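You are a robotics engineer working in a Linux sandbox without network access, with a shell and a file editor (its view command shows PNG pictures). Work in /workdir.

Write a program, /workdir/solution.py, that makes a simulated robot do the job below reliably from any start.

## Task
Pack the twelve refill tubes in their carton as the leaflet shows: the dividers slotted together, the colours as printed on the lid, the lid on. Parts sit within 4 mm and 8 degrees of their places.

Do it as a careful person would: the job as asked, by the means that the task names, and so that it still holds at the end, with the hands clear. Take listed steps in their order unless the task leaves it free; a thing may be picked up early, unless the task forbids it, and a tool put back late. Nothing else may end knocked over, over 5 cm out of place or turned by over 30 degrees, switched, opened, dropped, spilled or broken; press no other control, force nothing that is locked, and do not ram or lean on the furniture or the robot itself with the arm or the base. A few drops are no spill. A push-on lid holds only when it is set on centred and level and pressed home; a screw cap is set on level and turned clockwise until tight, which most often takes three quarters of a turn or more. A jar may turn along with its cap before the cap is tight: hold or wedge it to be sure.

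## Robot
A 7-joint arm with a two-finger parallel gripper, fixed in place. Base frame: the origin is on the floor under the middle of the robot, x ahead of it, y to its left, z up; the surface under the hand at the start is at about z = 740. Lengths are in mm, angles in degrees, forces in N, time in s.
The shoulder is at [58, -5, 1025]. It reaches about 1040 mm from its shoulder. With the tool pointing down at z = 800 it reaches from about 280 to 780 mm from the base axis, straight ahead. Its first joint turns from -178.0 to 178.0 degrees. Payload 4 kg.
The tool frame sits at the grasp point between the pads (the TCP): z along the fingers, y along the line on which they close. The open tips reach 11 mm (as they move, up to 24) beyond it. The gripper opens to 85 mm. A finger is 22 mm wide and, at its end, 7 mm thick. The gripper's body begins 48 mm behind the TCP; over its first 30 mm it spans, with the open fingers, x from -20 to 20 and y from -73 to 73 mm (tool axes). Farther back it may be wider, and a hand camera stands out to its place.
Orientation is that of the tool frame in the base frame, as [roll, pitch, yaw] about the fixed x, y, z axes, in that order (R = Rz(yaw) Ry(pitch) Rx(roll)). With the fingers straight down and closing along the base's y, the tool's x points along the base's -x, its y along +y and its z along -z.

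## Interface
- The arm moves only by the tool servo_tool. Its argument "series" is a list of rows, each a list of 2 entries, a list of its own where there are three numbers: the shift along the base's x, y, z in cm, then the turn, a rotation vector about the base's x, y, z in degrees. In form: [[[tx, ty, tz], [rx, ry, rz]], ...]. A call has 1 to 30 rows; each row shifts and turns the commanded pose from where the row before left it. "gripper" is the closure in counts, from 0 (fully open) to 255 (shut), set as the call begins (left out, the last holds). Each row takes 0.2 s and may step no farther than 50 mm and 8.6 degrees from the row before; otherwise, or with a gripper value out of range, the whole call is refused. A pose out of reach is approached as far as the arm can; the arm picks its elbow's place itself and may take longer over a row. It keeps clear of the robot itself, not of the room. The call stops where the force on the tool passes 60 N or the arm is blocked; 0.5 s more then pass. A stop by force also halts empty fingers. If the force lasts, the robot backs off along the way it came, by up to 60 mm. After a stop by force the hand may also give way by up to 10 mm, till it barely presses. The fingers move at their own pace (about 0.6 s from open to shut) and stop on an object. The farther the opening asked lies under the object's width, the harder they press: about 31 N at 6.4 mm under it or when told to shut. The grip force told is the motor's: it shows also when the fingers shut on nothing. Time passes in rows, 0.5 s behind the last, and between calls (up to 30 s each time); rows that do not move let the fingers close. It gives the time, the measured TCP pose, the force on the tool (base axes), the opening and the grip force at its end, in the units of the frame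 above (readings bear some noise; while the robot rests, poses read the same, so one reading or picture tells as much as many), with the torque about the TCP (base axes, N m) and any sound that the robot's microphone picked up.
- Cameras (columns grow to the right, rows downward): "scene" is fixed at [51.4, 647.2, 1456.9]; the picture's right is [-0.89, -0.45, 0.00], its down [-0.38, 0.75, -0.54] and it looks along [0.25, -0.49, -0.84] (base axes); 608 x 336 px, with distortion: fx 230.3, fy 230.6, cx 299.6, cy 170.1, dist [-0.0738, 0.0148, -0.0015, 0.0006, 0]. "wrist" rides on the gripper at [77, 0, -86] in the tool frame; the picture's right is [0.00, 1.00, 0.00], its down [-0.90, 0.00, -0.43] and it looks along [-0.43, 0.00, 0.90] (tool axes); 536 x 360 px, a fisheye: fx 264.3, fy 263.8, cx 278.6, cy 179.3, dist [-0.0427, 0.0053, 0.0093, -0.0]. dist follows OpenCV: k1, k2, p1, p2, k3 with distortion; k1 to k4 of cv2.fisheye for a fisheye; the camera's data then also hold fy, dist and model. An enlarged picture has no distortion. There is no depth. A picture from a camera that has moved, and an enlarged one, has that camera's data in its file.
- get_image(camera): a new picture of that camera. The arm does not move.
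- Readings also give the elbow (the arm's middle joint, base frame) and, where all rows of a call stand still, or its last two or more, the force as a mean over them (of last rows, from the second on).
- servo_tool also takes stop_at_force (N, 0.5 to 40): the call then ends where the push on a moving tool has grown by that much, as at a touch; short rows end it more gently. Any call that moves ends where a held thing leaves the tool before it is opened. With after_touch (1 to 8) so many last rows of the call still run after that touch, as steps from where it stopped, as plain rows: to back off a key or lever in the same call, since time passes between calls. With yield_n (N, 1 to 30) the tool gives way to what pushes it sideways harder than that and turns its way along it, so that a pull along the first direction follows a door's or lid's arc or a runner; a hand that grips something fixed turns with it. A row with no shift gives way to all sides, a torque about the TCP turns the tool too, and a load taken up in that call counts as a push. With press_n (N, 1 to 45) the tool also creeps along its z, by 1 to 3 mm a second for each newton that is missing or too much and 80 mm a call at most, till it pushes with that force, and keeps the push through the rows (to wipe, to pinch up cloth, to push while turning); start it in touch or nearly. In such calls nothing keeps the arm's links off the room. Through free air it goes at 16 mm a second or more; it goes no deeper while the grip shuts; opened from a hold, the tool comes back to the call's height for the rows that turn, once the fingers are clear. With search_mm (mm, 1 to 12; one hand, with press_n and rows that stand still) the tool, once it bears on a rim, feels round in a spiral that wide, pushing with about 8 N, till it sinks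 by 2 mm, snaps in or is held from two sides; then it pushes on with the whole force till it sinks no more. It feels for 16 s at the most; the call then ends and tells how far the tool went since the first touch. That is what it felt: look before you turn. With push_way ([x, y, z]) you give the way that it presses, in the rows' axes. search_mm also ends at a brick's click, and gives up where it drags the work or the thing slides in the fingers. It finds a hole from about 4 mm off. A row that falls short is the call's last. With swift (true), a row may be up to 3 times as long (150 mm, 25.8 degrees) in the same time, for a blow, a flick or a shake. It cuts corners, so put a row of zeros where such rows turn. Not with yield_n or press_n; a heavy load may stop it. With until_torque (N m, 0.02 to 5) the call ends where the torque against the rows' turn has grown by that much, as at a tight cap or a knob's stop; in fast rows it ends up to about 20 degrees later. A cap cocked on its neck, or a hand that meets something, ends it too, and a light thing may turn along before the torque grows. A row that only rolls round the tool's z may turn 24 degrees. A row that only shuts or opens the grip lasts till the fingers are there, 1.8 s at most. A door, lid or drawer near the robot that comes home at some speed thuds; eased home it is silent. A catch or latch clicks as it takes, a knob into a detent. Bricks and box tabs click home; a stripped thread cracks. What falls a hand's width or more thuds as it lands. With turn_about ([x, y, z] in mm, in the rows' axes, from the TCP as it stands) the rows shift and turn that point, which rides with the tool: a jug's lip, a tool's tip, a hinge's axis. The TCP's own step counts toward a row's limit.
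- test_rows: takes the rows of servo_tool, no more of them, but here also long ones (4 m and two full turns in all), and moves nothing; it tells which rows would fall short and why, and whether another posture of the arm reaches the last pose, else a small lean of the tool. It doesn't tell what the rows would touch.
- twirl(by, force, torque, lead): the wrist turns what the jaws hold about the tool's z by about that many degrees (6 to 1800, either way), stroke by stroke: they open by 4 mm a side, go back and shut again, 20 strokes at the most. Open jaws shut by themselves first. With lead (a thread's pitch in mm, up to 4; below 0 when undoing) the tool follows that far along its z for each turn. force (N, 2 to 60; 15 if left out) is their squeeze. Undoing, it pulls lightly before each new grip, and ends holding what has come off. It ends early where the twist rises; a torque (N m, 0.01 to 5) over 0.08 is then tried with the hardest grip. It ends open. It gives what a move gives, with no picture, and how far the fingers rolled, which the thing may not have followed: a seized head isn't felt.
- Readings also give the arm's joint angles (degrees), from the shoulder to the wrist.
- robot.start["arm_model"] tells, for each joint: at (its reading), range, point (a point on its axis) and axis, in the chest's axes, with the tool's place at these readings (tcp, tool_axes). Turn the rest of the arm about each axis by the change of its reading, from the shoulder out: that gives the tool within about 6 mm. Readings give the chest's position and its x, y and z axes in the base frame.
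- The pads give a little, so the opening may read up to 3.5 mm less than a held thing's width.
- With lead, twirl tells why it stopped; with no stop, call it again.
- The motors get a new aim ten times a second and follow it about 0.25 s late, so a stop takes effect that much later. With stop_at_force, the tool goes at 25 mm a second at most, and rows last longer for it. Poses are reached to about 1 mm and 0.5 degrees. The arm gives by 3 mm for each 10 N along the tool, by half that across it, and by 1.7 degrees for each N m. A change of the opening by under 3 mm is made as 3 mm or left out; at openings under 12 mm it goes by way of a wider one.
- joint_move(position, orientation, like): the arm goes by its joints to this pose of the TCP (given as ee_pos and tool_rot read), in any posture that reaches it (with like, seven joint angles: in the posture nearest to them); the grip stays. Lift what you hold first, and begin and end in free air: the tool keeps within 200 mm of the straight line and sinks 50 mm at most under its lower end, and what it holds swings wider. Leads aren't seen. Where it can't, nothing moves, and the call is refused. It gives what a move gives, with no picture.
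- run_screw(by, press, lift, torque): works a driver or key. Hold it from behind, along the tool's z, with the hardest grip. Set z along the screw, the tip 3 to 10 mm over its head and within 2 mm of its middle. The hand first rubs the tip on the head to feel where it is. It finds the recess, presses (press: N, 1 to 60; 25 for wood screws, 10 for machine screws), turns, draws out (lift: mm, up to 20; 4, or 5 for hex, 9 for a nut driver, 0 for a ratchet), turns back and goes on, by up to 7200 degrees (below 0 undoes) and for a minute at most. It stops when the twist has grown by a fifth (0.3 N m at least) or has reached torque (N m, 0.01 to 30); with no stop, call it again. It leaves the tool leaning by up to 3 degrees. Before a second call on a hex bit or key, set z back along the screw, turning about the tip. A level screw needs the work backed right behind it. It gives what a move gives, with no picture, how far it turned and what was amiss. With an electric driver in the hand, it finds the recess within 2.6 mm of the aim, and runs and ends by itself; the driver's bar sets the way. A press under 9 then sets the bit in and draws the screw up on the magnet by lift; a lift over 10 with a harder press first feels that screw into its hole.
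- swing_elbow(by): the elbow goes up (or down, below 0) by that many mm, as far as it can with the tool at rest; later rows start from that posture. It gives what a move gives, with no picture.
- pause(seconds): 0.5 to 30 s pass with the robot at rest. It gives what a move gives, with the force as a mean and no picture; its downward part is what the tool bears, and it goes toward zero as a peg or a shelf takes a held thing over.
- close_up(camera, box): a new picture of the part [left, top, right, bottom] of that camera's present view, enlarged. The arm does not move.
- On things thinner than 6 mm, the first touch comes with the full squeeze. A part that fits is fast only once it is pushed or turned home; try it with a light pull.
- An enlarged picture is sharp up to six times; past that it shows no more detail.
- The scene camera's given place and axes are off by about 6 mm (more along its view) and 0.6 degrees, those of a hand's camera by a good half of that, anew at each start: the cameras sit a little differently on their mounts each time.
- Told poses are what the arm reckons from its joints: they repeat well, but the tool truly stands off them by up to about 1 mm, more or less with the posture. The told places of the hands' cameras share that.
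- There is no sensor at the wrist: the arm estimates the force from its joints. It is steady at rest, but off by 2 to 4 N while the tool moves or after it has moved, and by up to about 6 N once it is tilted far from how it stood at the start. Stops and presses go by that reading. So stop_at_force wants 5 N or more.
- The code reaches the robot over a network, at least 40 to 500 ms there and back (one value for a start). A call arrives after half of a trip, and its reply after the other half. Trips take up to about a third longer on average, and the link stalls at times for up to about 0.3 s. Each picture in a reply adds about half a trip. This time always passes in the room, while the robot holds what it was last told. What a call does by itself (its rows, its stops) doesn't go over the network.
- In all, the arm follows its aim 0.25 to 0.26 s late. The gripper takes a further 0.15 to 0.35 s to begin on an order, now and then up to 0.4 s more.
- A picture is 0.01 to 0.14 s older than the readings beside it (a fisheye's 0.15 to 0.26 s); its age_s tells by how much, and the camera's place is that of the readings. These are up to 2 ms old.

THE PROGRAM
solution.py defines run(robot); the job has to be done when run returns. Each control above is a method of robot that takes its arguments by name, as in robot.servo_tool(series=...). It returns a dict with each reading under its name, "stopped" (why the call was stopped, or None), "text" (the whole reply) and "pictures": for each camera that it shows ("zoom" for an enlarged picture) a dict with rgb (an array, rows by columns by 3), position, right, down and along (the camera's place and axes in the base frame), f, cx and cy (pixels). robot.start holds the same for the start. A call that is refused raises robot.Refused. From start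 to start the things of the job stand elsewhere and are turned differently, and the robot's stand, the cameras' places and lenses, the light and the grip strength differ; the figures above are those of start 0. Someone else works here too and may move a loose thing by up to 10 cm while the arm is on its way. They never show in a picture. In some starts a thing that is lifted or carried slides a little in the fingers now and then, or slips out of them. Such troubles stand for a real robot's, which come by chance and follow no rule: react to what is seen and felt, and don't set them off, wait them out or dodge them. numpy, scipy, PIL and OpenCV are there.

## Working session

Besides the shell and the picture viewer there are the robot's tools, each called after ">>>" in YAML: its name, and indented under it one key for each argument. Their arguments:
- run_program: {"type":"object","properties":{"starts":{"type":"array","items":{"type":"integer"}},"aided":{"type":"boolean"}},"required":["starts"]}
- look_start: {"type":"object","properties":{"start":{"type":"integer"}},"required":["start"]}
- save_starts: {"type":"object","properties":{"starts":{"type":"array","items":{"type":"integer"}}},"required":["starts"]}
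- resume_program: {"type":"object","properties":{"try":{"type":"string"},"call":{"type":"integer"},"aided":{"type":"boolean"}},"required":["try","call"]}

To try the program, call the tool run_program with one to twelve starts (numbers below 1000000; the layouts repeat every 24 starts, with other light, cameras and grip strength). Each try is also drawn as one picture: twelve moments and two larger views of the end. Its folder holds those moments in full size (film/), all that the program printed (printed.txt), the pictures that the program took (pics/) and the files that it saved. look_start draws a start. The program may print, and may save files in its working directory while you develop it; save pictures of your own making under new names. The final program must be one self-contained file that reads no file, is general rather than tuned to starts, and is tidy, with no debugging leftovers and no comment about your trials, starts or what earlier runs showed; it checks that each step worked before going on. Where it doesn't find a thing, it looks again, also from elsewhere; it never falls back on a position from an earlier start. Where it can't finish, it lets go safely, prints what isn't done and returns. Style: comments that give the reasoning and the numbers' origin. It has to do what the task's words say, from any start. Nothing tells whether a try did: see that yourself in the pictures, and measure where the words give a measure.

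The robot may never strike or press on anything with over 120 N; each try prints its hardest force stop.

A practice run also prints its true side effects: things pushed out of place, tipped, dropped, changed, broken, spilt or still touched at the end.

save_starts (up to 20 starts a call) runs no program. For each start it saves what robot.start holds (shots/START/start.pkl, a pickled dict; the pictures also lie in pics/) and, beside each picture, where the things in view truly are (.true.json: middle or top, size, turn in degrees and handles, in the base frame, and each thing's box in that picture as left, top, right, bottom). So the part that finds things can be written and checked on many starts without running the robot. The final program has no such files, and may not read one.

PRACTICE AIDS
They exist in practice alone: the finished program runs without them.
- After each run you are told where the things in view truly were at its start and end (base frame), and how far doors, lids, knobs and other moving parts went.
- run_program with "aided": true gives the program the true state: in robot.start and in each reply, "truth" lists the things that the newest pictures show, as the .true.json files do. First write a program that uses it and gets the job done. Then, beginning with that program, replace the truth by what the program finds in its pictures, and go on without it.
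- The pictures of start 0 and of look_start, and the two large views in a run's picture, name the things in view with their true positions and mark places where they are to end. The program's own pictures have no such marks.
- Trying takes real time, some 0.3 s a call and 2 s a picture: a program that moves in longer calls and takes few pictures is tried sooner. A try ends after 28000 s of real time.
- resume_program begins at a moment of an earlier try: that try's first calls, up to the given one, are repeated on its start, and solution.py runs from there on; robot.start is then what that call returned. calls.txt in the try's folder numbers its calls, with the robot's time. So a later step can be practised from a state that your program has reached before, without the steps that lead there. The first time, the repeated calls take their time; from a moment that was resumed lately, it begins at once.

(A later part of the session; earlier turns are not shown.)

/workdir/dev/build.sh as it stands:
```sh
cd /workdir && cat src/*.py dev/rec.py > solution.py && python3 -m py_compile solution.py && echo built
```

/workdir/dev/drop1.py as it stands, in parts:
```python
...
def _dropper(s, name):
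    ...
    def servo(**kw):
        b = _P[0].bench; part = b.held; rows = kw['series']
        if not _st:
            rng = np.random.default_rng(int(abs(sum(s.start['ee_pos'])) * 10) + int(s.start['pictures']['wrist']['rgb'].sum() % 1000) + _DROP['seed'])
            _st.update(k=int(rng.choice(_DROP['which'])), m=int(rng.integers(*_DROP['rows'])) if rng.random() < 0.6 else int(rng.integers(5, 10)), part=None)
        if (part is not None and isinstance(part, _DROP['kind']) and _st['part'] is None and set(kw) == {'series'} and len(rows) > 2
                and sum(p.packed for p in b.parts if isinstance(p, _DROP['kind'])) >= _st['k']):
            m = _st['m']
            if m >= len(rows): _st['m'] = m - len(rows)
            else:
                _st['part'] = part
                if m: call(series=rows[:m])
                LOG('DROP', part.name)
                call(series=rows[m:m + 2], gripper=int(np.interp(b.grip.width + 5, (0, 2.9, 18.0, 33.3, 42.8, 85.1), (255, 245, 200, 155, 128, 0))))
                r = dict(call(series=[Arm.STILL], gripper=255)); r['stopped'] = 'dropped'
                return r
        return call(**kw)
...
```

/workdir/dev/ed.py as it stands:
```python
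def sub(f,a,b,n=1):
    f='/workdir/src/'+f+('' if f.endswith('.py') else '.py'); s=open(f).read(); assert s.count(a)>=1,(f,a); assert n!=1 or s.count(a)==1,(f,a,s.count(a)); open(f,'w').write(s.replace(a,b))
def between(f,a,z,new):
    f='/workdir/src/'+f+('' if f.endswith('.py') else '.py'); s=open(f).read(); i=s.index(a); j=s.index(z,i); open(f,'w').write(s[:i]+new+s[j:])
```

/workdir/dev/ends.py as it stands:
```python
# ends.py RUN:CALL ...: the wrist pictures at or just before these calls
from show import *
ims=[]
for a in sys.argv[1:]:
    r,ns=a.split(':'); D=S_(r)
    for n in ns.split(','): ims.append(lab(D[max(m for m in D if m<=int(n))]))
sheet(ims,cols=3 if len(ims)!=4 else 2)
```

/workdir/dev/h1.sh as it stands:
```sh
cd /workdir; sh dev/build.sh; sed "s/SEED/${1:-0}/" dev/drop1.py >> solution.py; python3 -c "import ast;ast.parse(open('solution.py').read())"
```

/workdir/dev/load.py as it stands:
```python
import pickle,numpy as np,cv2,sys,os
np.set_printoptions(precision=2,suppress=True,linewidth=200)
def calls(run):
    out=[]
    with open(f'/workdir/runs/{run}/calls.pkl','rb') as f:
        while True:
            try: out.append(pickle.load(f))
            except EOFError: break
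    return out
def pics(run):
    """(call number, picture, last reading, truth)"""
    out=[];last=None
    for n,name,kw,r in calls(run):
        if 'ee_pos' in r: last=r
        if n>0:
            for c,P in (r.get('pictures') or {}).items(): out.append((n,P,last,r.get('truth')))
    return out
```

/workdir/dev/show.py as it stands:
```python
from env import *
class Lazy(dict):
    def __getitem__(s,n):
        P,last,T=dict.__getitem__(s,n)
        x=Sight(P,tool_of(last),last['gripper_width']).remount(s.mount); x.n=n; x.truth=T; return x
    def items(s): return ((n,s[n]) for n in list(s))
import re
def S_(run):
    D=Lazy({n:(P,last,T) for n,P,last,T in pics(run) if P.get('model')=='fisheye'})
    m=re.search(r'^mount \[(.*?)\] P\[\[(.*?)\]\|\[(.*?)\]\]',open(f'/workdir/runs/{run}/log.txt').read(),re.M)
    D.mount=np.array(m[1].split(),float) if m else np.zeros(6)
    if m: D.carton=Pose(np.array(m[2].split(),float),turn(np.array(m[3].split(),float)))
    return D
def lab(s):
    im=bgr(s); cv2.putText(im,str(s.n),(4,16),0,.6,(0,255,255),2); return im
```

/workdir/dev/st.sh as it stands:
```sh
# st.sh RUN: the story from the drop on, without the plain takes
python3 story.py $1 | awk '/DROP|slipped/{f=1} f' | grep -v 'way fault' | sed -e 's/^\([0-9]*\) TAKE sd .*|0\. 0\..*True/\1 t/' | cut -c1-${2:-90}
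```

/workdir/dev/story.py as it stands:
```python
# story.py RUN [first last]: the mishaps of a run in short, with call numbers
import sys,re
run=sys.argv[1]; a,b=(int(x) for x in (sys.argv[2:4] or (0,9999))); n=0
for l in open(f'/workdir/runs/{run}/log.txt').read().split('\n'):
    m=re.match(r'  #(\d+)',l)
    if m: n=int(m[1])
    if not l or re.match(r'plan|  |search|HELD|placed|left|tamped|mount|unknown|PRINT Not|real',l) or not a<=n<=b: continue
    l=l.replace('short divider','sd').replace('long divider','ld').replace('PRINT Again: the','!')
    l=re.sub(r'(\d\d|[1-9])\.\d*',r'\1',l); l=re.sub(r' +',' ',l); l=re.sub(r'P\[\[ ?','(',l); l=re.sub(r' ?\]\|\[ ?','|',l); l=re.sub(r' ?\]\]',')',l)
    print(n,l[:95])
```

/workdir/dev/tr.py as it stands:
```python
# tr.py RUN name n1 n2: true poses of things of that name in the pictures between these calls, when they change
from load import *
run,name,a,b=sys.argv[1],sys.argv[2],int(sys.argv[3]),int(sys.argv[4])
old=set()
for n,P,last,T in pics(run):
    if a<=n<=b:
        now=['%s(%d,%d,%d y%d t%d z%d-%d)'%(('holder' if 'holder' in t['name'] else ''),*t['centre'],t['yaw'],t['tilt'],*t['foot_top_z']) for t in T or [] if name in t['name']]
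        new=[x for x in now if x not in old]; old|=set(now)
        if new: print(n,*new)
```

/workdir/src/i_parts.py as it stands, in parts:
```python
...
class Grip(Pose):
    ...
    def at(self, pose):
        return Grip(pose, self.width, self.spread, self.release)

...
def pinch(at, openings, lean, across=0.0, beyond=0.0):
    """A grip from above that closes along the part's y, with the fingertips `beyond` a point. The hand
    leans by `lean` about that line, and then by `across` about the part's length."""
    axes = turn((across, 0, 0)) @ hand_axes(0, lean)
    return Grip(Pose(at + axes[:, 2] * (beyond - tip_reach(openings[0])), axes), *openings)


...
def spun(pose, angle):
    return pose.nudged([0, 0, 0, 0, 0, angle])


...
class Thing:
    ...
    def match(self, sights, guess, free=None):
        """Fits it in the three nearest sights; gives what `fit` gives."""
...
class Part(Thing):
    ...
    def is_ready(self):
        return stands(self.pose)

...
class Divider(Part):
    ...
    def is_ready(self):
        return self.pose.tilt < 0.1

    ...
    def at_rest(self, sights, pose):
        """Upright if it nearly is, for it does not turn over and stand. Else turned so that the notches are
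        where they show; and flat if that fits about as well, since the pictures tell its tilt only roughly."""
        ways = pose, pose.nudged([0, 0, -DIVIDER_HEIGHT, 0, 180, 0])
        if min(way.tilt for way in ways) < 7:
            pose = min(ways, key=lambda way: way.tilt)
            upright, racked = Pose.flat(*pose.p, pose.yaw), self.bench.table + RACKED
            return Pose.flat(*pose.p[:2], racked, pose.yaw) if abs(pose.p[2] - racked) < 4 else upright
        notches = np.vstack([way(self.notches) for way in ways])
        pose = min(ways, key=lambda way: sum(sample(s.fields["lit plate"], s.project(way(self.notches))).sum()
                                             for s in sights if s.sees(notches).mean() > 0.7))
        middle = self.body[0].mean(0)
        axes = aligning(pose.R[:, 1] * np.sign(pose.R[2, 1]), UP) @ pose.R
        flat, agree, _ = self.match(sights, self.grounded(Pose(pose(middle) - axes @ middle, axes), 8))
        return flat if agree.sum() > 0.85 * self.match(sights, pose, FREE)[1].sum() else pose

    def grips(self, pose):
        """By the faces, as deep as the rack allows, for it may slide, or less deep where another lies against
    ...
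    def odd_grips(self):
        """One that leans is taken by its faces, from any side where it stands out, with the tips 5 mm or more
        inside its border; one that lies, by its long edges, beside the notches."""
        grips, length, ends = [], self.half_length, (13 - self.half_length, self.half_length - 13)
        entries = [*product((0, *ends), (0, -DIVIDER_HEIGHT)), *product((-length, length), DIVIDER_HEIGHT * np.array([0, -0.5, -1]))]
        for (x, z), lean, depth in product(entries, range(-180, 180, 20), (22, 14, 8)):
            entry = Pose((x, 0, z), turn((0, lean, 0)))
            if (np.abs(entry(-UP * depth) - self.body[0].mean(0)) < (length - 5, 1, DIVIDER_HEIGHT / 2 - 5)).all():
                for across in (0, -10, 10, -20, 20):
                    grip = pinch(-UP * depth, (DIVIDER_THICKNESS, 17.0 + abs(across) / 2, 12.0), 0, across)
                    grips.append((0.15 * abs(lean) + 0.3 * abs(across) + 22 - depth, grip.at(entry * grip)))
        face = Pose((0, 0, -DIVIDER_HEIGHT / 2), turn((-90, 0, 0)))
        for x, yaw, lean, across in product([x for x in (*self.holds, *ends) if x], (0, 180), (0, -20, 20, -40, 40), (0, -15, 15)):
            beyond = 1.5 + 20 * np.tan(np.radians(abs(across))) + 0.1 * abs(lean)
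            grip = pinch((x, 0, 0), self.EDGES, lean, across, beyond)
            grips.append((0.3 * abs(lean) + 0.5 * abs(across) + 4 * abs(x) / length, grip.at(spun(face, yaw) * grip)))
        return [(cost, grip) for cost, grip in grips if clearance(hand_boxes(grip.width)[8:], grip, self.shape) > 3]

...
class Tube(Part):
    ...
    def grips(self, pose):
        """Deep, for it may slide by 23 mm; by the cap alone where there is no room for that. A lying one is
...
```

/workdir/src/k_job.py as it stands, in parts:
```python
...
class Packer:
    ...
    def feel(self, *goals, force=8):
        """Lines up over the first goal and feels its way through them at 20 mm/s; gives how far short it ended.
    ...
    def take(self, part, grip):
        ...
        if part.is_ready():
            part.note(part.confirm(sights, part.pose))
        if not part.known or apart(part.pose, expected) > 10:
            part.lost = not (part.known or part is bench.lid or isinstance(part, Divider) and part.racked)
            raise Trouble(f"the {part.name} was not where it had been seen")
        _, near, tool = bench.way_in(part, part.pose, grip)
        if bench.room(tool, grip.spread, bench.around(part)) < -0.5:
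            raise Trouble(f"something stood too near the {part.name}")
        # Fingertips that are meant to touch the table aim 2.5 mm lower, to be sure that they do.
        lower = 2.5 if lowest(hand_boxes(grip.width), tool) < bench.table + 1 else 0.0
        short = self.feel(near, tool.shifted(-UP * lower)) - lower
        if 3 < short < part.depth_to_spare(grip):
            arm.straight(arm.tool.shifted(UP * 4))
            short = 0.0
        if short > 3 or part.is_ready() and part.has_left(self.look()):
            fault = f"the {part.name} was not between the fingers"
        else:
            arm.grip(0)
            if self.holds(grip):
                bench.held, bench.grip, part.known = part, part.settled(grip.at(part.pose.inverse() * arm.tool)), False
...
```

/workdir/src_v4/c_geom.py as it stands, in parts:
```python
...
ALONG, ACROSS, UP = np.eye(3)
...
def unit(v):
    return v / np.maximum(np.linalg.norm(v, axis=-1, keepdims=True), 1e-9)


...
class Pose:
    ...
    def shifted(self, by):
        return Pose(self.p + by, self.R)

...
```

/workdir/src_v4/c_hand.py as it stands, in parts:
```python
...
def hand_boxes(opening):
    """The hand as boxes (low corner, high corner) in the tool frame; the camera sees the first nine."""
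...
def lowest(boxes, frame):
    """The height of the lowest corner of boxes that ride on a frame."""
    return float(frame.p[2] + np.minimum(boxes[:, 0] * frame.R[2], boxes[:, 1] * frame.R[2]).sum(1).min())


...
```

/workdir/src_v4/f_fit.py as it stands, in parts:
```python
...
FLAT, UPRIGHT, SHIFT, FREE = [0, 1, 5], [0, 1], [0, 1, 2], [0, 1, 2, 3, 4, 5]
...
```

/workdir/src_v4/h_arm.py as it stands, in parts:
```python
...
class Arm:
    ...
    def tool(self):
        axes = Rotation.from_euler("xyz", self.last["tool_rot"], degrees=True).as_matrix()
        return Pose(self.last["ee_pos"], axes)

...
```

```bash
cd /workdir/dev; cat > e3.py <<'E'
from ed import *
sub('i_parts','''where they show; and flat if that fits about as well, since the pictures tell its tilt only roughly."""''',
 '''where they show; and flat if it nearly is or that fits about as well, since the pictures tell its slope
        to about 10 degrees only."""''')
sub('i_parts','''        return flat if agree.sum() > 0.85 * self.match(sights, pose, FREE)[1].sum() else pose
''','''        level = abs(pose.R[2, 1]) > np.cos(np.radians(12))
        return flat if level or agree.sum() > 0.85 * self.match(sights, pose, FREE)[1].sum() else pose
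''')
between('i_parts','''        for x, yaw, lean, across in product([x for x in (*self.holds''','''        return [(cost, grip) for cost, grip in grips if''','''        spots = [x for x in (*self.holds, *ends) if x]
        for x, yaw, lean, across, past in product(spots, (0, 180), (0, -20, 20, -40, 40), (0, -15, 15), (5, 0)):
            grip = pinch((x, 0, 0), self.EDGES, lean, across, past + 1.5 + 20 * np.tan(np.radians(abs(across))))
            cost = 0.3 * abs(lean) + 0.5 * abs(across) + 4 * abs(x) / length + 10 - 2 * past
            grips.append((cost, grip.at(spun(face, yaw) * grip)))
''')
sub('k_job','''        # Fingertips that are meant to touch the table aim 2.5 mm lower, to be sure that they do.
        lower = 2.5 if lowest(hand_boxes(grip.width), tool) < bench.table + 1 else 0.0
        short = self.feel(near, tool.shifted(-UP * lower)) - lower
''','''        # The height of a part that lies is less sure, so the fingers go on by 2.5 mm or till they touch.
        extra = 0.0 if part.is_ready() else 2.5
        short = self.feel(near, tool.shifted(extra * unit(tool.p - near.p))) - extra
''')
E
python3 e3.py; sed -i 's/rng.random() < 0.6 else/rng.random() < 0.75 else/' drop1.py; sh h1.sh 1
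```

```text
built
```

>>> run_program:
  starts: [12,13,14,15,16,17,18,19,20,21,22,23]
  aided: true

```text
start 12: the program ran to its end; ended at 201 s after 92 calls; force stops 0; side effects: none; picture: runs/041_start12/film.png
truly, at the start (base frame, mm): tube carton middle [437.0, 413.0, 775.0], turned -47.0 degrees; short divider middle [94.0, 551.0, 770.0], turned 34.0 degrees; short divider middle [112.0, 525.0, 770.0], turned 34.0 degrees; short divider middle [130.0, 498.0, 770.0], turned 34.0 degrees; short divider middle [148.0, 472.0, 770.0], turned 34.0 degrees; short divider middle [166.0, 445.0, 770.0], turned 34.0 degrees; long divider middle [185.0, 601.0, 770.0], turned -47.0 degrees; red refill tube middle [447.0, 561.0, 770.0], turned -65.0 degrees; blue refill tube middle [593.0, 261.0, 770.0], turned 108.0 degrees; yellow refill tube middle [236.0, 325.0, 770.0], turned -115.0 degrees; yellow refill tube middle [784.0, 89.0, 770.0], turned -166.0 degrees; red refill tube middle [621.0, 191.0, 770.0], turned 14.0 degrees; blue refill tube middle [538.0, 483.0, 770.0], turned 68.0 degrees; blue refill tube middle [370.0, 199.0, 770.0], turned -25.0 degrees; red refill tube middle [619.0, 401.0, 770.0], turned 35.0 degrees; yellow refill tube middle [273.0, 437.0, 770.0], turned 172.0 degrees
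truly, at the end (base frame, mm): tube carton middle [438.0, 414.0, 775.0], turned -46.0 degrees; short divider middle [95.0, 551.0, 770.0], turned 34.0 degrees; short divider middle [113.0, 524.0, 770.0], turned 34.0 degrees; short divider middle [438.0, 414.0, 763.0], turned 44.0 degrees; short divider middle [469.0, 382.0, 763.0], turned 43.0 degrees; short divider middle [498.0, 350.0, 763.0], turned 43.0 degrees; long divider middle [185.0, 601.0, 770.0], turned -47.0 degrees; red refill tube middle [447.0, 561.0, 770.0], turned -65.0 degrees; blue refill tube middle [593.0, 261.0, 770.0], turned 108.0 degrees; yellow refill tube middle [236.0, 325.0, 770.0], turned -115.0 degrees; yellow refill tube middle [784.0, 89.0, 770.0], turned -166.0 degrees; red refill tube middle [621.0, 191.0, 770.0], turned 14.0 degrees; blue refill tube middle [538.0, 483.0, 770.0], turned 68.0 degrees; blue refill tube middle [370.0, 199.0, 770.0], turned -25.0 degrees; red refill tube middle [619.0, 401.0, 770.0], turned 35.0 degrees; yellow refill tube middle [273.0, 437.0, 770.0], turned 172.0 degrees
3 lines; ['Stopped: RECOVERED [1, 1, 1, 0, 0, 0]']

start 13: the program ran to its end; ended at 232 s after 113 calls; force stops 0; side effects: none; picture: runs/041_start13/film.png
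truly, at the start (base frame, mm): tube carton middle [346.0, 582.0, 775.0], turned -54.0 degrees; short divider middle [-80.0, 689.0, 770.0], turned 42.0 degrees; short divider middle [-59.0, 665.0, 770.0], turned 42.0 degrees; short divider middle [-37.0, 641.0, 770.0], turned 42.0 degrees; short divider middle [-16.0, 617.0, 770.0], turned 42.0 degrees; short divider middle [5.0, 593.0, 770.0], turned 42.0 degrees; long divider middle [85.0, 656.0, 770.0], turned -34.0 degrees; red refill tube middle [363.0, 388.0, 770.0], turned -134.0 degrees; blue refill tube middle [389.0, 323.0, 770.0], turned -52.0 degrees; yellow refill tube middle [691.0, 411.0, 770.0], turned -17.0 degrees; yellow refill tube middle [533.0, 130.0, 770.0], turned -84.0 degrees; red refill tube middle [588.0, 404.0, 770.0], turned 161.0 degrees; blue refill tube middle [478.0, 424.0, 770.0], turned 93.0 degrees; blue refill tube middle [651.0, 289.0, 770.0], turned 32.0 degrees; red refill tube middle [247.0, 341.0, 770.0], turned -151.0 degrees; yellow refill tube middle [467.0, 212.0, 770.0], turned 130.0 degrees
truly, at the end (base frame, mm): tube carton middle [347.0, 581.0, 775.0], turned -54.0 degrees; short divider middle [-79.0, 688.0, 770.0], turned 41.0 degrees; short divider middle [-58.0, 664.0, 770.0], turned 41.0 degrees; short divider middle [347.0, 581.0, 763.0], turned -144.0 degrees; short divider middle [373.0, 545.0, 763.0], turned 36.0 degrees; short divider middle [398.0, 510.0, 763.0], turned 35.0 degrees; long divider middle [85.0, 652.0, 770.0], turned -37.0 degrees; red refill tube middle [363.0, 388.0, 770.0], turned -134.0 degrees; blue refill tube middle [389.0, 323.0, 770.0], turned -52.0 degrees; yellow refill tube middle [691.0, 411.0, 770.0], turned -17.0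 degrees; yellow refill tube middle [533.0, 130.0, 770.0], turned -84.0 degrees; red refill tube middle [588.0, 404.0, 770.0], turned 161.0 degrees; blue refill tube middle [478.0, 424.0, 770.0], turned 93.0 degrees; blue refill tube middle [651.0, 289.0, 770.0], turned 32.0 degrees; red refill tube middle [247.0, 341.0, 770.0], turned -151.0 degrees; yellow refill tube middle [467.0, 212.0, 770.0], turned 130.0 degrees
3 lines; ['Stopped: RECOVERED [1, 1, 1, 0, 0, 0]']

start 14: the program ran to its end; ended at 351 s after 162 calls; force stops 0; side effects: none; picture: runs/041_start14/film.png
truly, at the start (base frame, mm): tube carton middle [722.0, 186.0, 775.0], turned -91.0 degrees; short divider middle [487.0, 587.0, 770.0], turned 3.0 degrees; short divider middle [489.0, 555.0, 770.0], turned 3.0 degrees; short divider middle [491.0, 523.0, 770.0], turned 3.0 degrees; short divider middle [492.0, 491.0, 770.0], turned 3.0 degrees; short divider middle [494.0, 459.0, 770.0], turned 3.0 degrees; long divider middle [586.0, 448.0, 770.0], turned -90.0 degrees; red refill tube middle [578.0, -54.0, 770.0], turned 88.0 degrees; blue refill tube middle [706.0, -193.0, 770.0], turned 60.0 degrees; yellow refill tube middle [591.0, 117.0, 770.0], turned 24.0 degrees; yellow refill tube middle [669.0, 12.0, 770.0], turned -81.0 degrees; red refill tube middle [444.0, 45.0, 770.0], turned 86.0 degrees; blue refill tube middle [570.0, -315.0, 770.0], turned 133.0 degrees; blue refill tube middle [502.0, -131.0, 770.0], turned 98.0 degrees; red refill tube middle [590.0, 23.0, 770.0], turned -179.0 degrees; yellow refill tube middle [632.0, -241.0, 770.0], turned -31.0 degrees
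truly, at the end (base frame, mm): tube carton middle [724.0, 185.0, 775.0], turned -91.0 degrees; short divider middle [726.0, 272.0, 763.0], turned -1.0 degrees; short divider middle [725.0, 228.0, 763.0], turned -1.0 degrees; short divider middle [724.0, 184.0, 763.0], turned -1.0 degrees; short divider middle [723.0, 140.0, 763.0], turned -1.0 degrees; short divider middle [722.0, 96.0, 763.0], turned -1.0 degrees; long divider middle [724.0, 184.0, 763.0], turned -91.0 degrees; red refill tube middle [578.0, -54.0, 770.0], turned 88.0 degrees; blue refill tube middle [706.0, -193.0, 770.0], turned 60.0 degrees; yellow refill tube middle [591.0, 117.0, 770.0], turned 24.0 degrees; yellow refill tube middle [669.0, 12.0, 770.0], turned -81.0 degrees; red refill tube middle [444.0, 45.0, 770.0], turned 86.0 degrees; blue refill tube middle [570.0, -315.0, 770.0], turned 133.0 degrees; blue refill tube middle [502.0, -131.0, 770.0], turned 98.0 degrees; red refill tube middle [590.0, 23.0, 770.0], turned -179.0 degrees; yellow refill tube middle [632.0, -241.0, 770.0], turned -31.0 degrees
3 lines; ['Stopped: RECOVERED [1, 1, 1, 1, 1, 1]']

start 15: the program ran to its end; ended at 1198 s after 430 calls; force stops 0; side effects: none; picture: runs/041_start15/film.png
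truly, at the start (base frame, mm): tube carton middle [335.0, 505.0, 775.0], turned -42.0 degrees; short divider middle [17.0, 572.0, 770.0], turned 54.0 degrees; short divider middle [43.0, 553.0, 770.0], turned 54.0 degrees; short divider middle [69.0, 534.0, 770.0], turned 54.0 degrees; short divider middle [95.0, 516.0, 770.0], turned 54.0 degrees; short divider middle [121.0, 497.0, 770.0], turned 54.0 degrees; long divider middle [53.0, 698.0, 770.0], turned -51.0 degrees; red refill tube middle [516.0, 379.0, 770.0], turned -107.0 degrees; blue refill tube middle [506.0, 189.0, 770.0], turned -67.0 degrees; yellow refill tube middle [653.0, 143.0, 770.0], turned 50.0 degrees; yellow refill tube middle [488.0, 323.0, 770.0], turned 125.0 degrees; red refill tube middle [265.0, 417.0, 770.0], turned -11.0 degrees; blue refill tube middle [243.0, 303.0, 770.0], turned 138.0 degrees; blue refill tube middle [496.0, 485.0, 770.0], turned -11.0 degrees; red refill tube middle [640.0, 309.0, 770.0], turned 20.0 degrees; yellow refill tube middle [383.0, 306.0, 770.0], turned -160.0 degrees
truly, at the end (base frame, mm): tube carton middle [345.0, 514.0, 775.0], turned -47.0 degrees; short divider middle [315.0, 546.0, 763.0], turned 43.0 degrees; short divider middle [286.0, 579.0, 763.0], turned 43.0 degrees; short divider middle [345.0, 514.0, 763.0], turned 43.0 degrees; short divider middle [375.0, 482.0, 763.0], turned 43.0 degrees; short divider middle [405.0, 449.0, 763.0], turned 42.0 degrees; long divider middle [53.0, 698.0, 770.0], turned -51.0 degrees; red refill tube middle [516.0, 379.0, 770.0], turned -107.0 degrees; blue refill tube middle [506.0, 189.0, 770.0], turned -67.0 degrees; yellow refill tube middle [653.0, 143.0, 770.0], turned 50.0 degrees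; yellow refill tube middle [488.0, 323.0, 770.0], turned 125.0 degrees; red refill tube middle [265.0, 418.0, 770.0], turned -11.0 degrees; blue refill tube middle [243.0, 303.0, 770.0], turned 138.0 degrees; blue refill tube middle [496.0, 485.0, 770.0], turned -11.0 degrees; red refill tube middle [640.0, 309.0, 770.0], turned 20.0 degrees; yellow refill tube middle [383.0, 306.0, 770.0], turned -160.0 degrees
16 lines; ['Stopped: RECOVERED [1, 1, 1, 1, 1, 0]']

start 16: the program ran to its end; ended at 266 s after 125 calls; force stops 0; side effects: none; picture: runs/041_start16/film.png
truly, at the start (base frame, mm): tube carton middle [375.0, 481.0, 775.0], turned -46.0 degrees; short divider middle [54.0, 593.0, 770.0], turned 42.0 degrees; short divider middle [75.0, 569.0, 770.0], turned 42.0 degrees; short divider middle [97.0, 545.0, 770.0], turned 42.0 degrees; short divider middle [118.0, 521.0, 770.0], turned 42.0 degrees; short divider middle [139.0, 497.0, 770.0], turned 42.0 degrees; long divider middle [131.0, 652.0, 770.0], turned -42.0 degrees; red refill tube middle [645.0, 237.0, 770.0], turned -66.0 degrees; blue refill tube middle [782.0, 315.0, 770.0], turned -132.0 degrees; yellow refill tube middle [578.0, 407.0, 770.0], turned -174.0 degrees; yellow refill tube middle [329.0, 315.0, 770.0], turned 90.0 degrees; red refill tube middle [562.0, 15.0, 770.0], turned -152.0 degrees; blue refill tube middle [514.0, 492.0, 770.0], turned -52.0 degrees; blue refill tube middle [286.0, 366.0, 770.0], turned 101.0 degrees; red refill tube middle [697.0, 206.0, 770.0], turned 142.0 degrees; yellow refill tube middle [560.0, 166.0, 770.0], turned -125.0 degrees
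truly, at the end (base frame, mm): tube carton middle [374.0, 483.0, 775.0], turned -46.0 degrees; short divider middle [313.0, 547.0, 763.0], turned 44.0 degrees; short divider middle [344.0, 515.0, 763.0], turned 44.0 degrees; short divider middle [374.0, 484.0, 763.0], turned 44.0 degrees; short divider middle [405.0, 451.0, 763.0], turned 44.0 degrees; short divider middle [436.0, 421.0, 763.0], turned 44.0 degrees; long divider middle [131.0, 652.0, 770.0], turned -42.0 degrees; red refill tube middle [645.0, 237.0, 770.0], turned -66.0 degrees; blue refill tube middle [782.0, 315.0, 770.0], turned -132.0 degrees; yellow refill tube middle [578.0, 407.0, 770.0], turned -174.0 degrees; yellow refill tube middle [329.0, 315.0, 770.0], turned 90.0 degrees; red refill tube middle [562.0, 15.0, 770.0], turned -152.0 degrees; blue refill tube middle [514.0, 492.0, 770.0], turned -52.0 degrees; blue refill tube middle [286.0, 366.0, 770.0], turned 101.0 degrees; red refill tube middle [697.0, 206.0, 770.0], turned 142.0 degrees; yellow refill tube middle [560.0, 166.0, 770.0], turned -125.0 degrees
3 lines; ['Stopped: RECOVERED [1, 1, 1, 1, 1, 0]']

start 17: the program ran to its end; ended at 200 s after 105 calls; force stops 0; side effects: none; picture: runs/041_start17/film.png
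truly, at the start (base frame, mm): tube carton middle [392.0, 527.0, 775.0], turned 50.0 degrees; short divider middle [80.0, 633.0, 770.0], turned 45.0 degrees; short divider middle [103.0, 610.0, 770.0], turned 45.0 degrees; short divider middle [125.0, 587.0, 770.0], turned 45.0 degrees; short divider middle [148.0, 565.0, 770.0], turned 45.0 degrees; short divider middle [170.0, 542.0, 770.0], turned 45.0 degrees; long divider middle [171.0, 684.0, 770.0], turned -44.0 degrees; red refill tube middle [564.0, 515.0, 770.0], turned 135.0 degrees; blue refill tube middle [501.0, 414.0, 770.0], turned 130.0 degrees; yellow refill tube middle [565.0, 375.0, 770.0], turned 31.0 degrees; yellow refill tube middle [496.0, 189.0, 770.0], turned -34.0 degrees; red refill tube middle [546.0, 288.0, 770.0], turned 29.0 degrees; blue refill tube middle [396.0, 261.0, 770.0], turned 172.0 degrees; blue refill tube middle [655.0, 227.0, 770.0], turned 19.0 degrees; red refill tube middle [437.0, 216.0, 770.0], turned 1.0 degrees; yellow refill tube middle [320.0, 346.0, 770.0], turned -12.0 degrees
truly, at the end (base frame, mm): tube carton middle [391.0, 529.0, 775.0], turned 50.0 degrees; short divider middle [80.0, 632.0, 770.0], turned 45.0 degrees; short divider middle [419.0, 563.0, 763.0], turned 140.0 degrees; short divider middle [391.0, 529.0, 763.0], turned 140.0 degrees; short divider middle [362.0, 495.0, 763.0], turned 139.0 degrees; short divider middle [334.0, 462.0, 763.0], turned 140.0 degrees; long divider middle [171.0, 684.0, 770.0], turned -44.0 degrees; red refill tube middle [564.0, 515.0, 770.0], turned 135.0 degrees; blue refill tube middle [501.0, 414.0, 770.0], turned 130.0 degrees; yellow refill tube middle [565.0, 375.0, 770.0], turned 31.0 degrees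; yellow refill tube middle [496.0, 189.0, 770.0], turned -34.0 degrees; red refill tube middle [546.0, 288.0, 770.0], turned 29.0 degrees; blue refill tube middle [396.0, 261.0, 770.0], turned 172.0 degrees; blue refill tube middle [655.0, 227.0, 770.0], turned 19.0 degrees; red refill tube middle [437.0, 216.0, 770.0], turned 1.0 degrees; yellow refill tube middle [320.0, 346.0, 770.0], turned -12.0 degrees
3 lines; ['Stopped: RECOVERED [1, 1, 1, 1, 0, 0]']

start 18: the program ran to its end; ended at 1750 s after 581 calls; force stops 0; side effects: tc short4 is still touched; picture: runs/041_start18/film.png
truly, at the start (base frame, mm): tube carton middle [469.0, 325.0, 775.0], turned 129.0 degrees; short divider middle [11.0, 567.0, 770.0], turned 64.0 degrees; short divider middle [40.0, 553.0, 770.0], turned 64.0 degrees; short divider middle [68.0, 539.0, 770.0], turned 64.0 degrees; short divider middle [97.0, 525.0, 770.0], turned 64.0 degrees; short divider middle [126.0, 511.0, 770.0], turned 64.0 degrees; long divider middle [226.0, 541.0, 770.0], turned -53.0 degrees; red refill tube middle [573.0, 122.0, 770.0], turned -100.0 degrees; blue refill tube middle [609.0, 422.0, 770.0], turned -118.0 degrees; yellow refill tube middle [690.0, 273.0, 770.0], turned -16.0 degrees; yellow refill tube middle [434.0, 134.0, 770.0], turned 134.0 degrees; red refill tube middle [644.0, 366.0, 770.0], turned 82.0 degrees; blue refill tube middle [326.0, 301.0, 770.0], turned -45.0 degrees; blue refill tube middle [624.0, -8.0, 770.0], turned 168.0 degrees; red refill tube middle [685.0, 113.0, 770.0], turned 78.0 degrees; yellow refill tube middle [755.0, 243.0, 770.0], turned -153.0 degrees
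truly, at the end (base frame, mm): tube carton middle [472.0, 325.0, 775.0], turned 128.0 degrees; short divider middle [471.0, 325.0, 763.0], turned 38.0 degrees; short divider middle [131.0, 380.0, 741.0], turned 115.0 degrees; short divider middle [499.0, 290.0, 763.0], turned 38.0 degrees; short divider middle [526.0, 256.0, 763.0], turned 38.0 degrees; short divider middle [146.0, 75.0, 741.0], turned 131.0 degrees; long divider middle [-138.0, 131.0, 47.0], turned 24.0 degrees; red refill tube middle [573.0, 122.0, 770.0], turned -100.0 degrees; blue refill tube middle [609.0, 422.0, 770.0], turned -118.0 degrees; yellow refill tube middle [690.0, 273.0, 770.0], turned -16.0 degrees; yellow refill tube middle [434.0, 134.0, 770.0], turned 134.0 degrees; red refill tube middle [644.0, 366.0, 770.0], turned 82.0 degrees; blue refill tube middle [326.0, 301.0, 770.0], turned -45.0 degrees; blue refill tube middle [624.0, -8.0, 770.0], turned 168.0 degrees; red refill tube middle [685.0, 113.0, 770.0], turned 78.0 degrees; yellow refill tube middle [755.0, 243.0, 770.0], turned -153.0 degrees
22 lines; ['Stopped: a short divider would not go in']

start 19: the program ran to its end; ended at 252 s after 126 calls; force stops 0; side effects: none; picture: runs/041_start19/film.png
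truly, at the start (base frame, mm): tube carton middle [354.0, 400.0, 775.0], turned -43.0 degrees; short divider middle [6.0, 496.0, 770.0], turned 68.0 degrees; short divider middle [36.0, 484.0, 770.0], turned 68.0 degrees; short divider middle [65.0, 472.0, 770.0], turned 68.0 degrees; short divider middle [95.0, 460.0, 770.0], turned 68.0 degrees; short divider middle [125.0, 448.0, 770.0], turned 68.0 degrees; long divider middle [88.0, 616.0, 770.0], turned -45.0 degrees; red refill tube middle [313.0, 281.0, 770.0], turned -36.0 degrees; blue refill tube middle [518.0, 265.0, 770.0], turned 82.0 degrees; yellow refill tube middle [544.0, 197.0, 770.0], turned 156.0 degrees; yellow refill tube middle [496.0, 86.0, 770.0], turned -178.0 degrees; red refill tube middle [322.0, 137.0, 770.0], turned -159.0 degrees; blue refill tube middle [246.0, 353.0, 770.0], turned 79.0 degrees; blue refill tube middle [434.0, 183.0, 770.0], turned -150.0 degrees; red refill tube middle [426.0, 73.0, 770.0], turned -32.0 degrees; yellow refill tube middle [737.0, 173.0, 770.0], turned -40.0 degrees
truly, at the end (base frame, mm): tube carton middle [360.0, 395.0, 775.0], turned -43.0 degrees; short divider middle [6.0, 495.0, 770.0], turned 69.0 degrees; short divider middle [328.0, 426.0, 763.0], turned 47.0 degrees; short divider middle [360.0, 396.0, 763.0], turned 47.0 degrees; short divider middle [392.0, 366.0, 763.0], turned 47.0 degrees; short divider middle [425.0, 336.0, 763.0], turned 47.0 degrees; long divider middle [88.0, 616.0, 770.0], turned -45.0 degrees; red refill tube middle [313.0, 281.0, 770.0], turned -36.0 degrees; blue refill tube middle [518.0, 265.0, 770.0], turned 82.0 degrees; yellow refill tube middle [544.0, 197.0, 770.0], turned 156.0 degrees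; yellow refill tube middle [496.0, 86.0, 770.0], turned -178.0 degrees; red refill tube middle [322.0, 137.0, 770.0], turned -159.0 degrees; blue refill tube middle [246.0, 353.0, 770.0], turned 79.0 degrees; blue refill tube middle [434.0, 183.0, 770.0], turned -150.0 degrees; red refill tube middle [426.0, 73.0, 770.0], turned -32.0 degrees; yellow refill tube middle [737.0, 173.0, 770.0], turned -40.0 degrees
3 lines; ['Stopped: RECOVERED [1, 1, 1, 1, 0, 0]']

start 20: the program ran to its end; ended at 1325 s after 380 calls; force stops 0; side effects: tc short2 is still touched; picture: runs/041_start20/film.png
truly, at the start (base frame, mm): tube carton middle [240.0, 388.0, 775.0], turned -126.0 degrees; short divider middle [40.0, 524.0, 770.0], turned 40.0 degrees; short divider middle [60.0, 500.0, 770.0], turned 40.0 degrees; short divider middle [81.0, 475.0, 770.0], turned 40.0 degrees; short divider middle [102.0, 451.0, 770.0], turned 40.0 degrees; short divider middle [122.0, 426.0, 770.0], turned 40.0 degrees; long divider middle [111.0, 594.0, 770.0], turned -50.0 degrees; red refill tube middle [376.0, 219.0, 770.0], turned 116.0 degrees; blue refill tube middle [452.0, 72.0, 770.0], turned 170.0 degrees; yellow refill tube middle [546.0, 261.0, 770.0], turned 90.0 degrees; yellow refill tube middle [429.0, 257.0, 770.0], turned -148.0 degrees; red refill tube middle [520.0, 343.0, 770.0], turned 32.0 degrees; blue refill tube middle [456.0, 474.0, 770.0], turned -164.0 degrees; blue refill tube middle [432.0, 143.0, 770.0], turned -85.0 degrees; red refill tube middle [575.0, 149.0, 770.0], turned -17.0 degrees; yellow refill tube middle [311.0, 297.0, 770.0], turned 82.0 degrees
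truly, at the end (base frame, mm): tube carton middle [244.0, 386.0, 775.0], turned -126.0 degrees; short divider middle [39.0, 523.0, 770.0], turned 41.0 degrees; short divider middle [60.0, 499.0, 770.0], turned 41.0 degrees; short divider middle [198.0, 240.0, 858.0], turned -128.0 degrees; short divider middle [217.0, 350.0, 763.0], turned 144.0 degrees; short divider middle [192.0, 315.0, 763.0], turned 143.0 degrees; long divider middle [111.0, 594.0, 770.0], turned -50.0 degrees; red refill tube middle [376.0, 219.0, 770.0], turned 116.0 degrees; blue refill tube middle [452.0, 72.0, 770.0], turned 170.0 degrees; yellow refill tube middle [546.0, 261.0, 770.0], turned 90.0 degrees; yellow refill tube middle [429.0, 257.0, 770.0], turned -148.0 degrees; red refill tube middle [520.0, 343.0, 770.0], turned 32.0 degrees; blue refill tube middle [456.0, 474.0, 770.0], turned -164.0 degrees; blue refill tube middle [432.0, 143.0, 770.0], turned -85.0 degrees; red refill tube middle [575.0, 149.0, 770.0], turned -17.0 degrees; yellow refill tube middle [311.0, 297.0, 770.0], turned 82.0 degrees
18 lines; ['Stopped: a short divider would not go in', 'Stopped: the spot for the short divider was taken']

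start 21: the program ran to its end; ended at 180 s after 89 calls; force stops 0; side effects: none; picture: runs/041_start21/film.png
truly, at the start (base frame, mm): tube carton middle [342.0, 472.0, 775.0], turned 94.0 degrees; short divider middle [17.0, 640.0, 770.0], turned 53.0 degrees; short divider middle [42.0, 621.0, 770.0], turned 53.0 degrees; short divider middle [68.0, 602.0, 770.0], turned 53.0 degrees; short divider middle [93.0, 582.0, 770.0], turned 53.0 degrees; short divider middle [119.0, 563.0, 770.0], turned 53.0 degrees; long divider middle [99.0, 750.0, 770.0], turned -58.0 degrees; red refill tube middle [441.0, 282.0, 770.0], turned 69.0 degrees; blue refill tube middle [605.0, 262.0, 770.0], turned 92.0 degrees; yellow refill tube middle [612.0, 396.0, 770.0], turned -163.0 degrees; yellow refill tube middle [434.0, 177.0, 770.0], turned -19.0 degrees; red refill tube middle [549.0, 60.0, 770.0], turned -3.0 degrees; blue refill tube middle [640.0, 339.0, 770.0], turned 29.0 degrees; blue refill tube middle [651.0, 519.0, 770.0], turned 32.0 degrees; red refill tube middle [684.0, 144.0, 770.0], turned 85.0 degrees; yellow refill tube middle [210.0, 359.0, 770.0], turned -179.0 degrees
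truly, at the end (base frame, mm): tube carton middle [342.0, 472.0, 775.0], turned 94.0 degrees; short divider middle [16.0, 642.0, 770.0], turned 53.0 degrees; short divider middle [42.0, 622.0, 770.0], turned 53.0 degrees; short divider middle [341.0, 472.0, 763.0], turned 3.0 degrees; short divider middle [345.0, 429.0, 763.0], turned 4.0 degrees; short divider middle [348.0, 384.0, 763.0], turned 4.0 degrees; long divider middle [99.0, 750.0, 770.0], turned -58.0 degrees; red refill tube middle [441.0, 282.0, 770.0], turned 69.0 degrees; blue refill tube middle [605.0, 262.0, 770.0], turned 92.0 degrees; yellow refill tube middle [612.0, 396.0, 770.0], turned -163.0 degrees; yellow refill tube middle [434.0, 177.0, 770.0], turned -19.0 degrees; red refill tube middle [549.0, 60.0, 770.0], turned -3.0 degrees; blue refill tube middle [640.0, 339.0, 770.0], turned 29.0 degrees; blue refill tube middle [651.0, 519.0, 770.0], turned 32.0 degrees; red refill tube middle [684.0, 144.0, 770.0], turned 85.0 degrees; yellow refill tube middle [210.0, 359.0, 770.0], turned -179.0 degrees
3 lines; ['Stopped: RECOVERED [1, 1, 1, 0, 0, 0]']

start 22: the program ran to its end; ended at 140 s after 72 calls; force stops 0; side effects: none; picture: runs/041_start22/film.png
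truly, at the start (base frame, mm): tube carton middle [525.0, 465.0, 775.0], turned 128.0 degrees; short divider middle [90.0, 618.0, 770.0], turned 58.0 degrees; short divider middle [117.0, 601.0, 770.0], turned 58.0 degrees; short divider middle [144.0, 584.0, 770.0], turned 58.0 degrees; short divider middle [171.0, 567.0, 770.0], turned 58.0 degrees; short divider middle [198.0, 550.0, 770.0], turned 58.0 degrees; long divider middle [271.0, 617.0, 770.0], turned -42.0 degrees; red refill tube middle [421.0, 612.0, 770.0], turned -143.0 degrees; blue refill tube middle [656.0, 324.0, 770.0], turned -34.0 degrees; yellow refill tube middle [285.0, 501.0, 770.0], turned -68.0 degrees; yellow refill tube middle [726.0, 142.0, 770.0], turned 87.0 degrees; red refill tube middle [440.0, 263.0, 770.0], turned 35.0 degrees; blue refill tube middle [704.0, 217.0, 770.0], turned -104.0 degrees; blue refill tube middle [624.0, 173.0, 770.0], turned 157.0 degrees; red refill tube middle [691.0, 27.0, 770.0], turned 103.0 degrees; yellow refill tube middle [354.0, 421.0, 770.0], turned 41.0 degrees
truly, at the end (base frame, mm): tube carton middle [525.0, 465.0, 775.0], turned 128.0 degrees; short divider middle [90.0, 618.0, 770.0], turned 58.0 degrees; short divider middle [117.0, 601.0, 770.0], turned 58.0 degrees; short divider middle [144.0, 584.0, 770.0], turned 58.0 degrees; short divider middle [553.0, 430.0, 763.0], turned 38.0 degrees; short divider middle [580.0, 396.0, 763.0], turned 38.0 degrees; long divider middle [271.0, 617.0, 770.0], turned -42.0 degrees; red refill tube middle [421.0, 612.0, 770.0], turned -143.0 degrees; blue refill tube middle [656.0, 324.0, 770.0], turned -34.0 degrees; yellow refill tube middle [285.0, 501.0, 770.0], turned -68.0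 degrees; yellow refill tube middle [726.0, 142.0, 770.0], turned 87.0 degrees; red refill tube middle [440.0, 263.0, 770.0], turned 35.0 degrees; blue refill tube middle [704.0, 217.0, 770.0], turned -104.0 degrees; blue refill tube middle [624.0, 173.0, 770.0], turned 157.0 degrees; red refill tube middle [691.0, 27.0, 770.0], turned 103.0 degrees; yellow refill tube middle [354.0, 421.0, 770.0], turned 41.0 degrees
3 lines; ['Stopped: RECOVERED [1, 1, 0, 0, 0, 0]']

start 23: the program ran to its end; ended at 525 s after 239 calls; force stops 0; side effects: none; picture: runs/041_start23/film.png
truly, at the start (base frame, mm): tube carton middle [460.0, -511.0, 775.0], turned 177.0 degrees; short divider middle [764.0, -343.0, 770.0], turned -99.0 degrees; short divider middle [732.0, -338.0, 770.0], turned -99.0 degrees; short divider middle [701.0, -333.0, 770.0], turned -99.0 degrees; short divider middle [669.0, -329.0, 770.0], turned -99.0 degrees; short divider middle [637.0, -324.0, 770.0], turned -99.0 degrees; long divider middle [759.0, -443.0, 770.0], turned 177.0 degrees; red refill tube middle [35.0, -308.0, 770.0], turned 4.0 degrees; blue refill tube middle [43.0, -496.0, 770.0], turned 25.0 degrees; yellow refill tube middle [384.0, -403.0, 770.0], turned 143.0 degrees; yellow refill tube middle [173.0, -564.0, 770.0], turned 4.0 degrees; red refill tube middle [175.0, -492.0, 770.0], turned -179.0 degrees; blue refill tube middle [215.0, -376.0, 770.0], turned -77.0 degrees; blue refill tube middle [280.0, -454.0, 770.0], turned -63.0 degrees; red refill tube middle [115.0, -410.0, 770.0], turned 66.0 degrees; yellow refill tube middle [554.0, -294.0, 770.0], turned -33.0 degrees
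truly, at the end (base frame, mm): tube carton middle [461.0, -512.0, 775.0], turned 177.0 degrees; short divider middle [374.0, -508.0, 763.0], turned -93.0 degrees; short divider middle [418.0, -510.0, 763.0], turned -93.0 degrees; short divider middle [461.0, -512.0, 763.0], turned -92.0 degrees; short divider middle [505.0, -514.0, 763.0], turned -92.0 degrees; short divider middle [549.0, -516.0, 763.0], turned -93.0 degrees; long divider middle [461.0, -513.0, 763.0], turned 177.0 degrees; red refill tube middle [35.0, -308.0, 770.0], turned 4.0 degrees; blue refill tube middle [43.0, -496.0, 770.0], turned 25.0 degrees; yellow refill tube middle [384.0, -403.0, 770.0], turned 143.0 degrees; yellow refill tube middle [173.0, -564.0, 770.0], turned 4.0 degrees; red refill tube middle [175.0, -492.0, 770.0], turned -179.0 degrees; blue refill tube middle [215.0, -376.0, 770.0], turned -77.0 degrees; blue refill tube middle [280.0, -454.0, 770.0], turned -63.0 degrees; red refill tube middle [115.0, -410.0, 770.0], turned 66.0 degrees; yellow refill tube middle [554.0, -294.0, 770.0], turned -33.0 degrees
5 lines; ['Stopped: RECOVERED [1, 1, 1, 1, 1, 1]']
```

```bash
cd /workdir/dev; for s in 18 20; do echo "== $s"; sh st.sh 041_start$s 80 | grep -v hunt | head -36; done
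```

```text
== 18
30 ! sd slipped out of the fingers
44 fallen (354 424 737|94 26 21) [31 54 28 18] [49 61 29 27] 0.85
44 t
60 t
76 t
85 DROP sd
87 ! sd slipped out of the fingers
153 fallen (436 292 792|4 -4 -50) [33 21 9 16] [48 48 22 22] 0.63
153 t
169 SLIDE sd [-44 54 0. ] [-44 54 0. ] (366 454 767|77 162 0.) (array([0., 0., 0
176 ! sd could not be taken where it lay
190 fallen (324 470 741|80 28 31) [60 30 21 0] [60 56 22 8] 0.80
190 TAKE sd (299 501 741|-86 -30 30) False
197 SET DOWN sd (137 68 769|-23 -50 120) 7
217 fallen (161 87 743|42 93 102) [37 45 18 21] [48 48 22 22] 0.79
219 t
232 ! sd missed its place, 66 mm short of home
232 SET DOWN sd (210 372 780|0. 0. 60) 0.00
241 t
251 ! fingers closed to 0 mm on the sd
299 fallen (426 371 764|74 53 6) [40 39 22 10] [64 60 22 33] 0.78
299 TAKE sd (426 371 770|74 53 6) False
307 ! fingers closed to 0 mm on the sd
319 fallen (425 371 764|74 52 7) [43 41 19 11] [72 67 20 33] 0.73
319 TAKE sd (425 371 769|74 52 7) False
325 SET DOWN sd (170 392 782|27 86 27) 0.00
345 fallen (149 388 738|57 90 84) [43 67 32 33] [72 70 33 33] 0.93
345 TAKE sd (149 388 741|55 86 86) False
351 ! sd was not between the fingers
363 fallen (148 388 741|52 81 91) [66 44 31 32] [72 72 33 33] 0.90
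363 TAKE sd (149 388 741|56 86 86) False
369 ! sd was not between the fingers
381 fallen (149 388 738|58 91 83) [32 70 32 20] [72 72 33 33] 0.91
381 TAKE sd (149 387 741|56 86 86) False
386 ! sd was not between the fingers
398 fallen (149 388 737|58 92 83) [41 67 31 31] [72 71 33 32] 0.89
== 20
61 DROP sd
63 ! sd slipped out of the fingers
77 fallen (270 421 758|94 89 82) [56 65 5 26] [67 70 22 30] 0.91
77 TAKE sd (270 421 762|94 89 82) False
84 SET DOWN sd (585 17 769|135 17 56) 0.00
104 fallen (566 56 742|32 -98 -111) [72 45 25 32] [72 72 33 33] 0.94
104 TAKE sd (589 24 740|86 28 28) False
112 ! fingers closed to 0 mm on the sd
125 fallen (591 22 737|93 30 25) [44 72 33 19] [72 72 33 33] 0.92
125 TAKE sd (591 22 740|86 28 28) False
134 ! fingers closed to 0 mm on the sd
147 fallen (602 84 741|83 25 26) [66 46 33 28] [72 57 33 33] 0.93
147 TAKE sd (602 84 740|87 26 26) False
153 SET DOWN sd (425 351 740|84 35 35) 0.00
173 fallen (425 351 738|88 37 32) [36 72 33 27] [72 72 33 33] 0.92
173 TAKE sd (425 351 740|85 34 34) False
180 SET DOWN sd (19 507 768|23 50 122) 6
181 ! sd slipped out of the fingers
195 fallen (375 391 737|37 -111 -98) [48 65 22 33] [72 72 33 33] 0.91
195 TAKE sd (400 359 740|86 29 29) False
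203 ! fingers closed to 0 mm on the sd
215 fallen (403 353 741|80 25 27) [66 48 33 20] [72 72 33 33] 0.91
215 TAKE sd (404 352 740|87 26 26) False
221 SET DOWN sd (19 508 768|23 50 122) 6
223 ! spot for the sd was taken
223 SET DOWN sd (19 508 768|23 50 122) 6
224 ! sd slipped out of the fingers
245 fallen (47 504 789|71 62 61) [ 9 42 19 33] [19 52 21 33] 0.95
307 fallen (59 498 790|-3 -0.1 -140) [26 22 33 0] [45 46 33 0] 0.92
310 TAKE sd (47 504 789|73 62 62) False
317 ! sd was not between the fingers
329 fallen (47 507 791|70 61 62) [34 57 27 22] [40 68 30 33] 0.98
357 TAKE sd (48 506 790|73 62 62) False
363 SET DOWN sd (183 249 768|24 -49 -118) 8
366 ! spot for the sd was taken
366 SET DOWN sd (183 249 768|24 -49 -118) 8
```

```bash
cd /workdir/dev; python3 tr.py 041_start18 'long div' 0 260 | cut -c1-200; grep -n -B1 -A3 'search long\|search rack' ../runs/041_start18/log.txt | grep -E 'search|#' | cut -c1-110 | head -20; python3 ends.py 041_start18:44,153,168,182,199,217
```

```text
2 (226,541,770 y-53 t0 z750-790)
199 (178,384,770 y-67 t0 z750-790)
229 (382,308,861 y-141 t0 z841-882)
234 (170,303,858 y-120 t3 z831-884)
239 (152,315,760 y-120 t95 z740-780)
241 (152,315,760 y-121 t95 z740-780)
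248 (152,315,762 y-121 t93 z749-775)
253 (-138,131,47 y24 t90 z46-49)
34:search long divider P[[227.7 537.7 790.4]|[  0.    0.  -52.9]] 0.59
443:search long divider P[[174.1 396.9 790.4]|[  0.    0.  -67.1]] 0.74
603:search long divider P[[448.1 610.9 790.4]|[  0.    0.  -87.2]] 0.10
656:search long divider P[[444.1 608.9 790.4]|[  0.    0.  -88.7]] 0.12
728-  #345 get_image wrist
729:search rack P[[-90.8 157.7 790.4]|[0. 0. 0.]] 0.48
731:search long divider P[[ 78.1 324.9 790.4]|[  0.   0. -13.]] 0.15
778-  #363 get_image wrist
779:search rack P[[-90.8 157.7 790.4]|[0. 0. 0.]] 0.48
781:search long divider P[[ 58.1 340.9 790.4]|[0.  0.  2.4]] 0.15
828-  #381 get_image wrist
829:search rack P[[-90.8 157.7 790.4]|[0. 0. 0.]] 0.48
831:search long divider P[[ 58.1 328.9 790.4]|[  0.    0.  -11.5]] 0.14
877-  #398 get_image wrist
878:search rack P[[-90.8 160.7 790.4]|[0. 0. 0.]] 0.47
880:search long divider P[[ 54.1 340.9 790.4]|[0.  0.  0.9]] 0.14
927-  #416 get_image wrist
928:search rack P[[-90.8 157.7 790.4]|[0. 0. 0.]] 0.48
930:search long divider P[[ 56.1 340.9 790.4]|[0.  0.  0.9]] 0.15
976-  #433 get_image wrist
```

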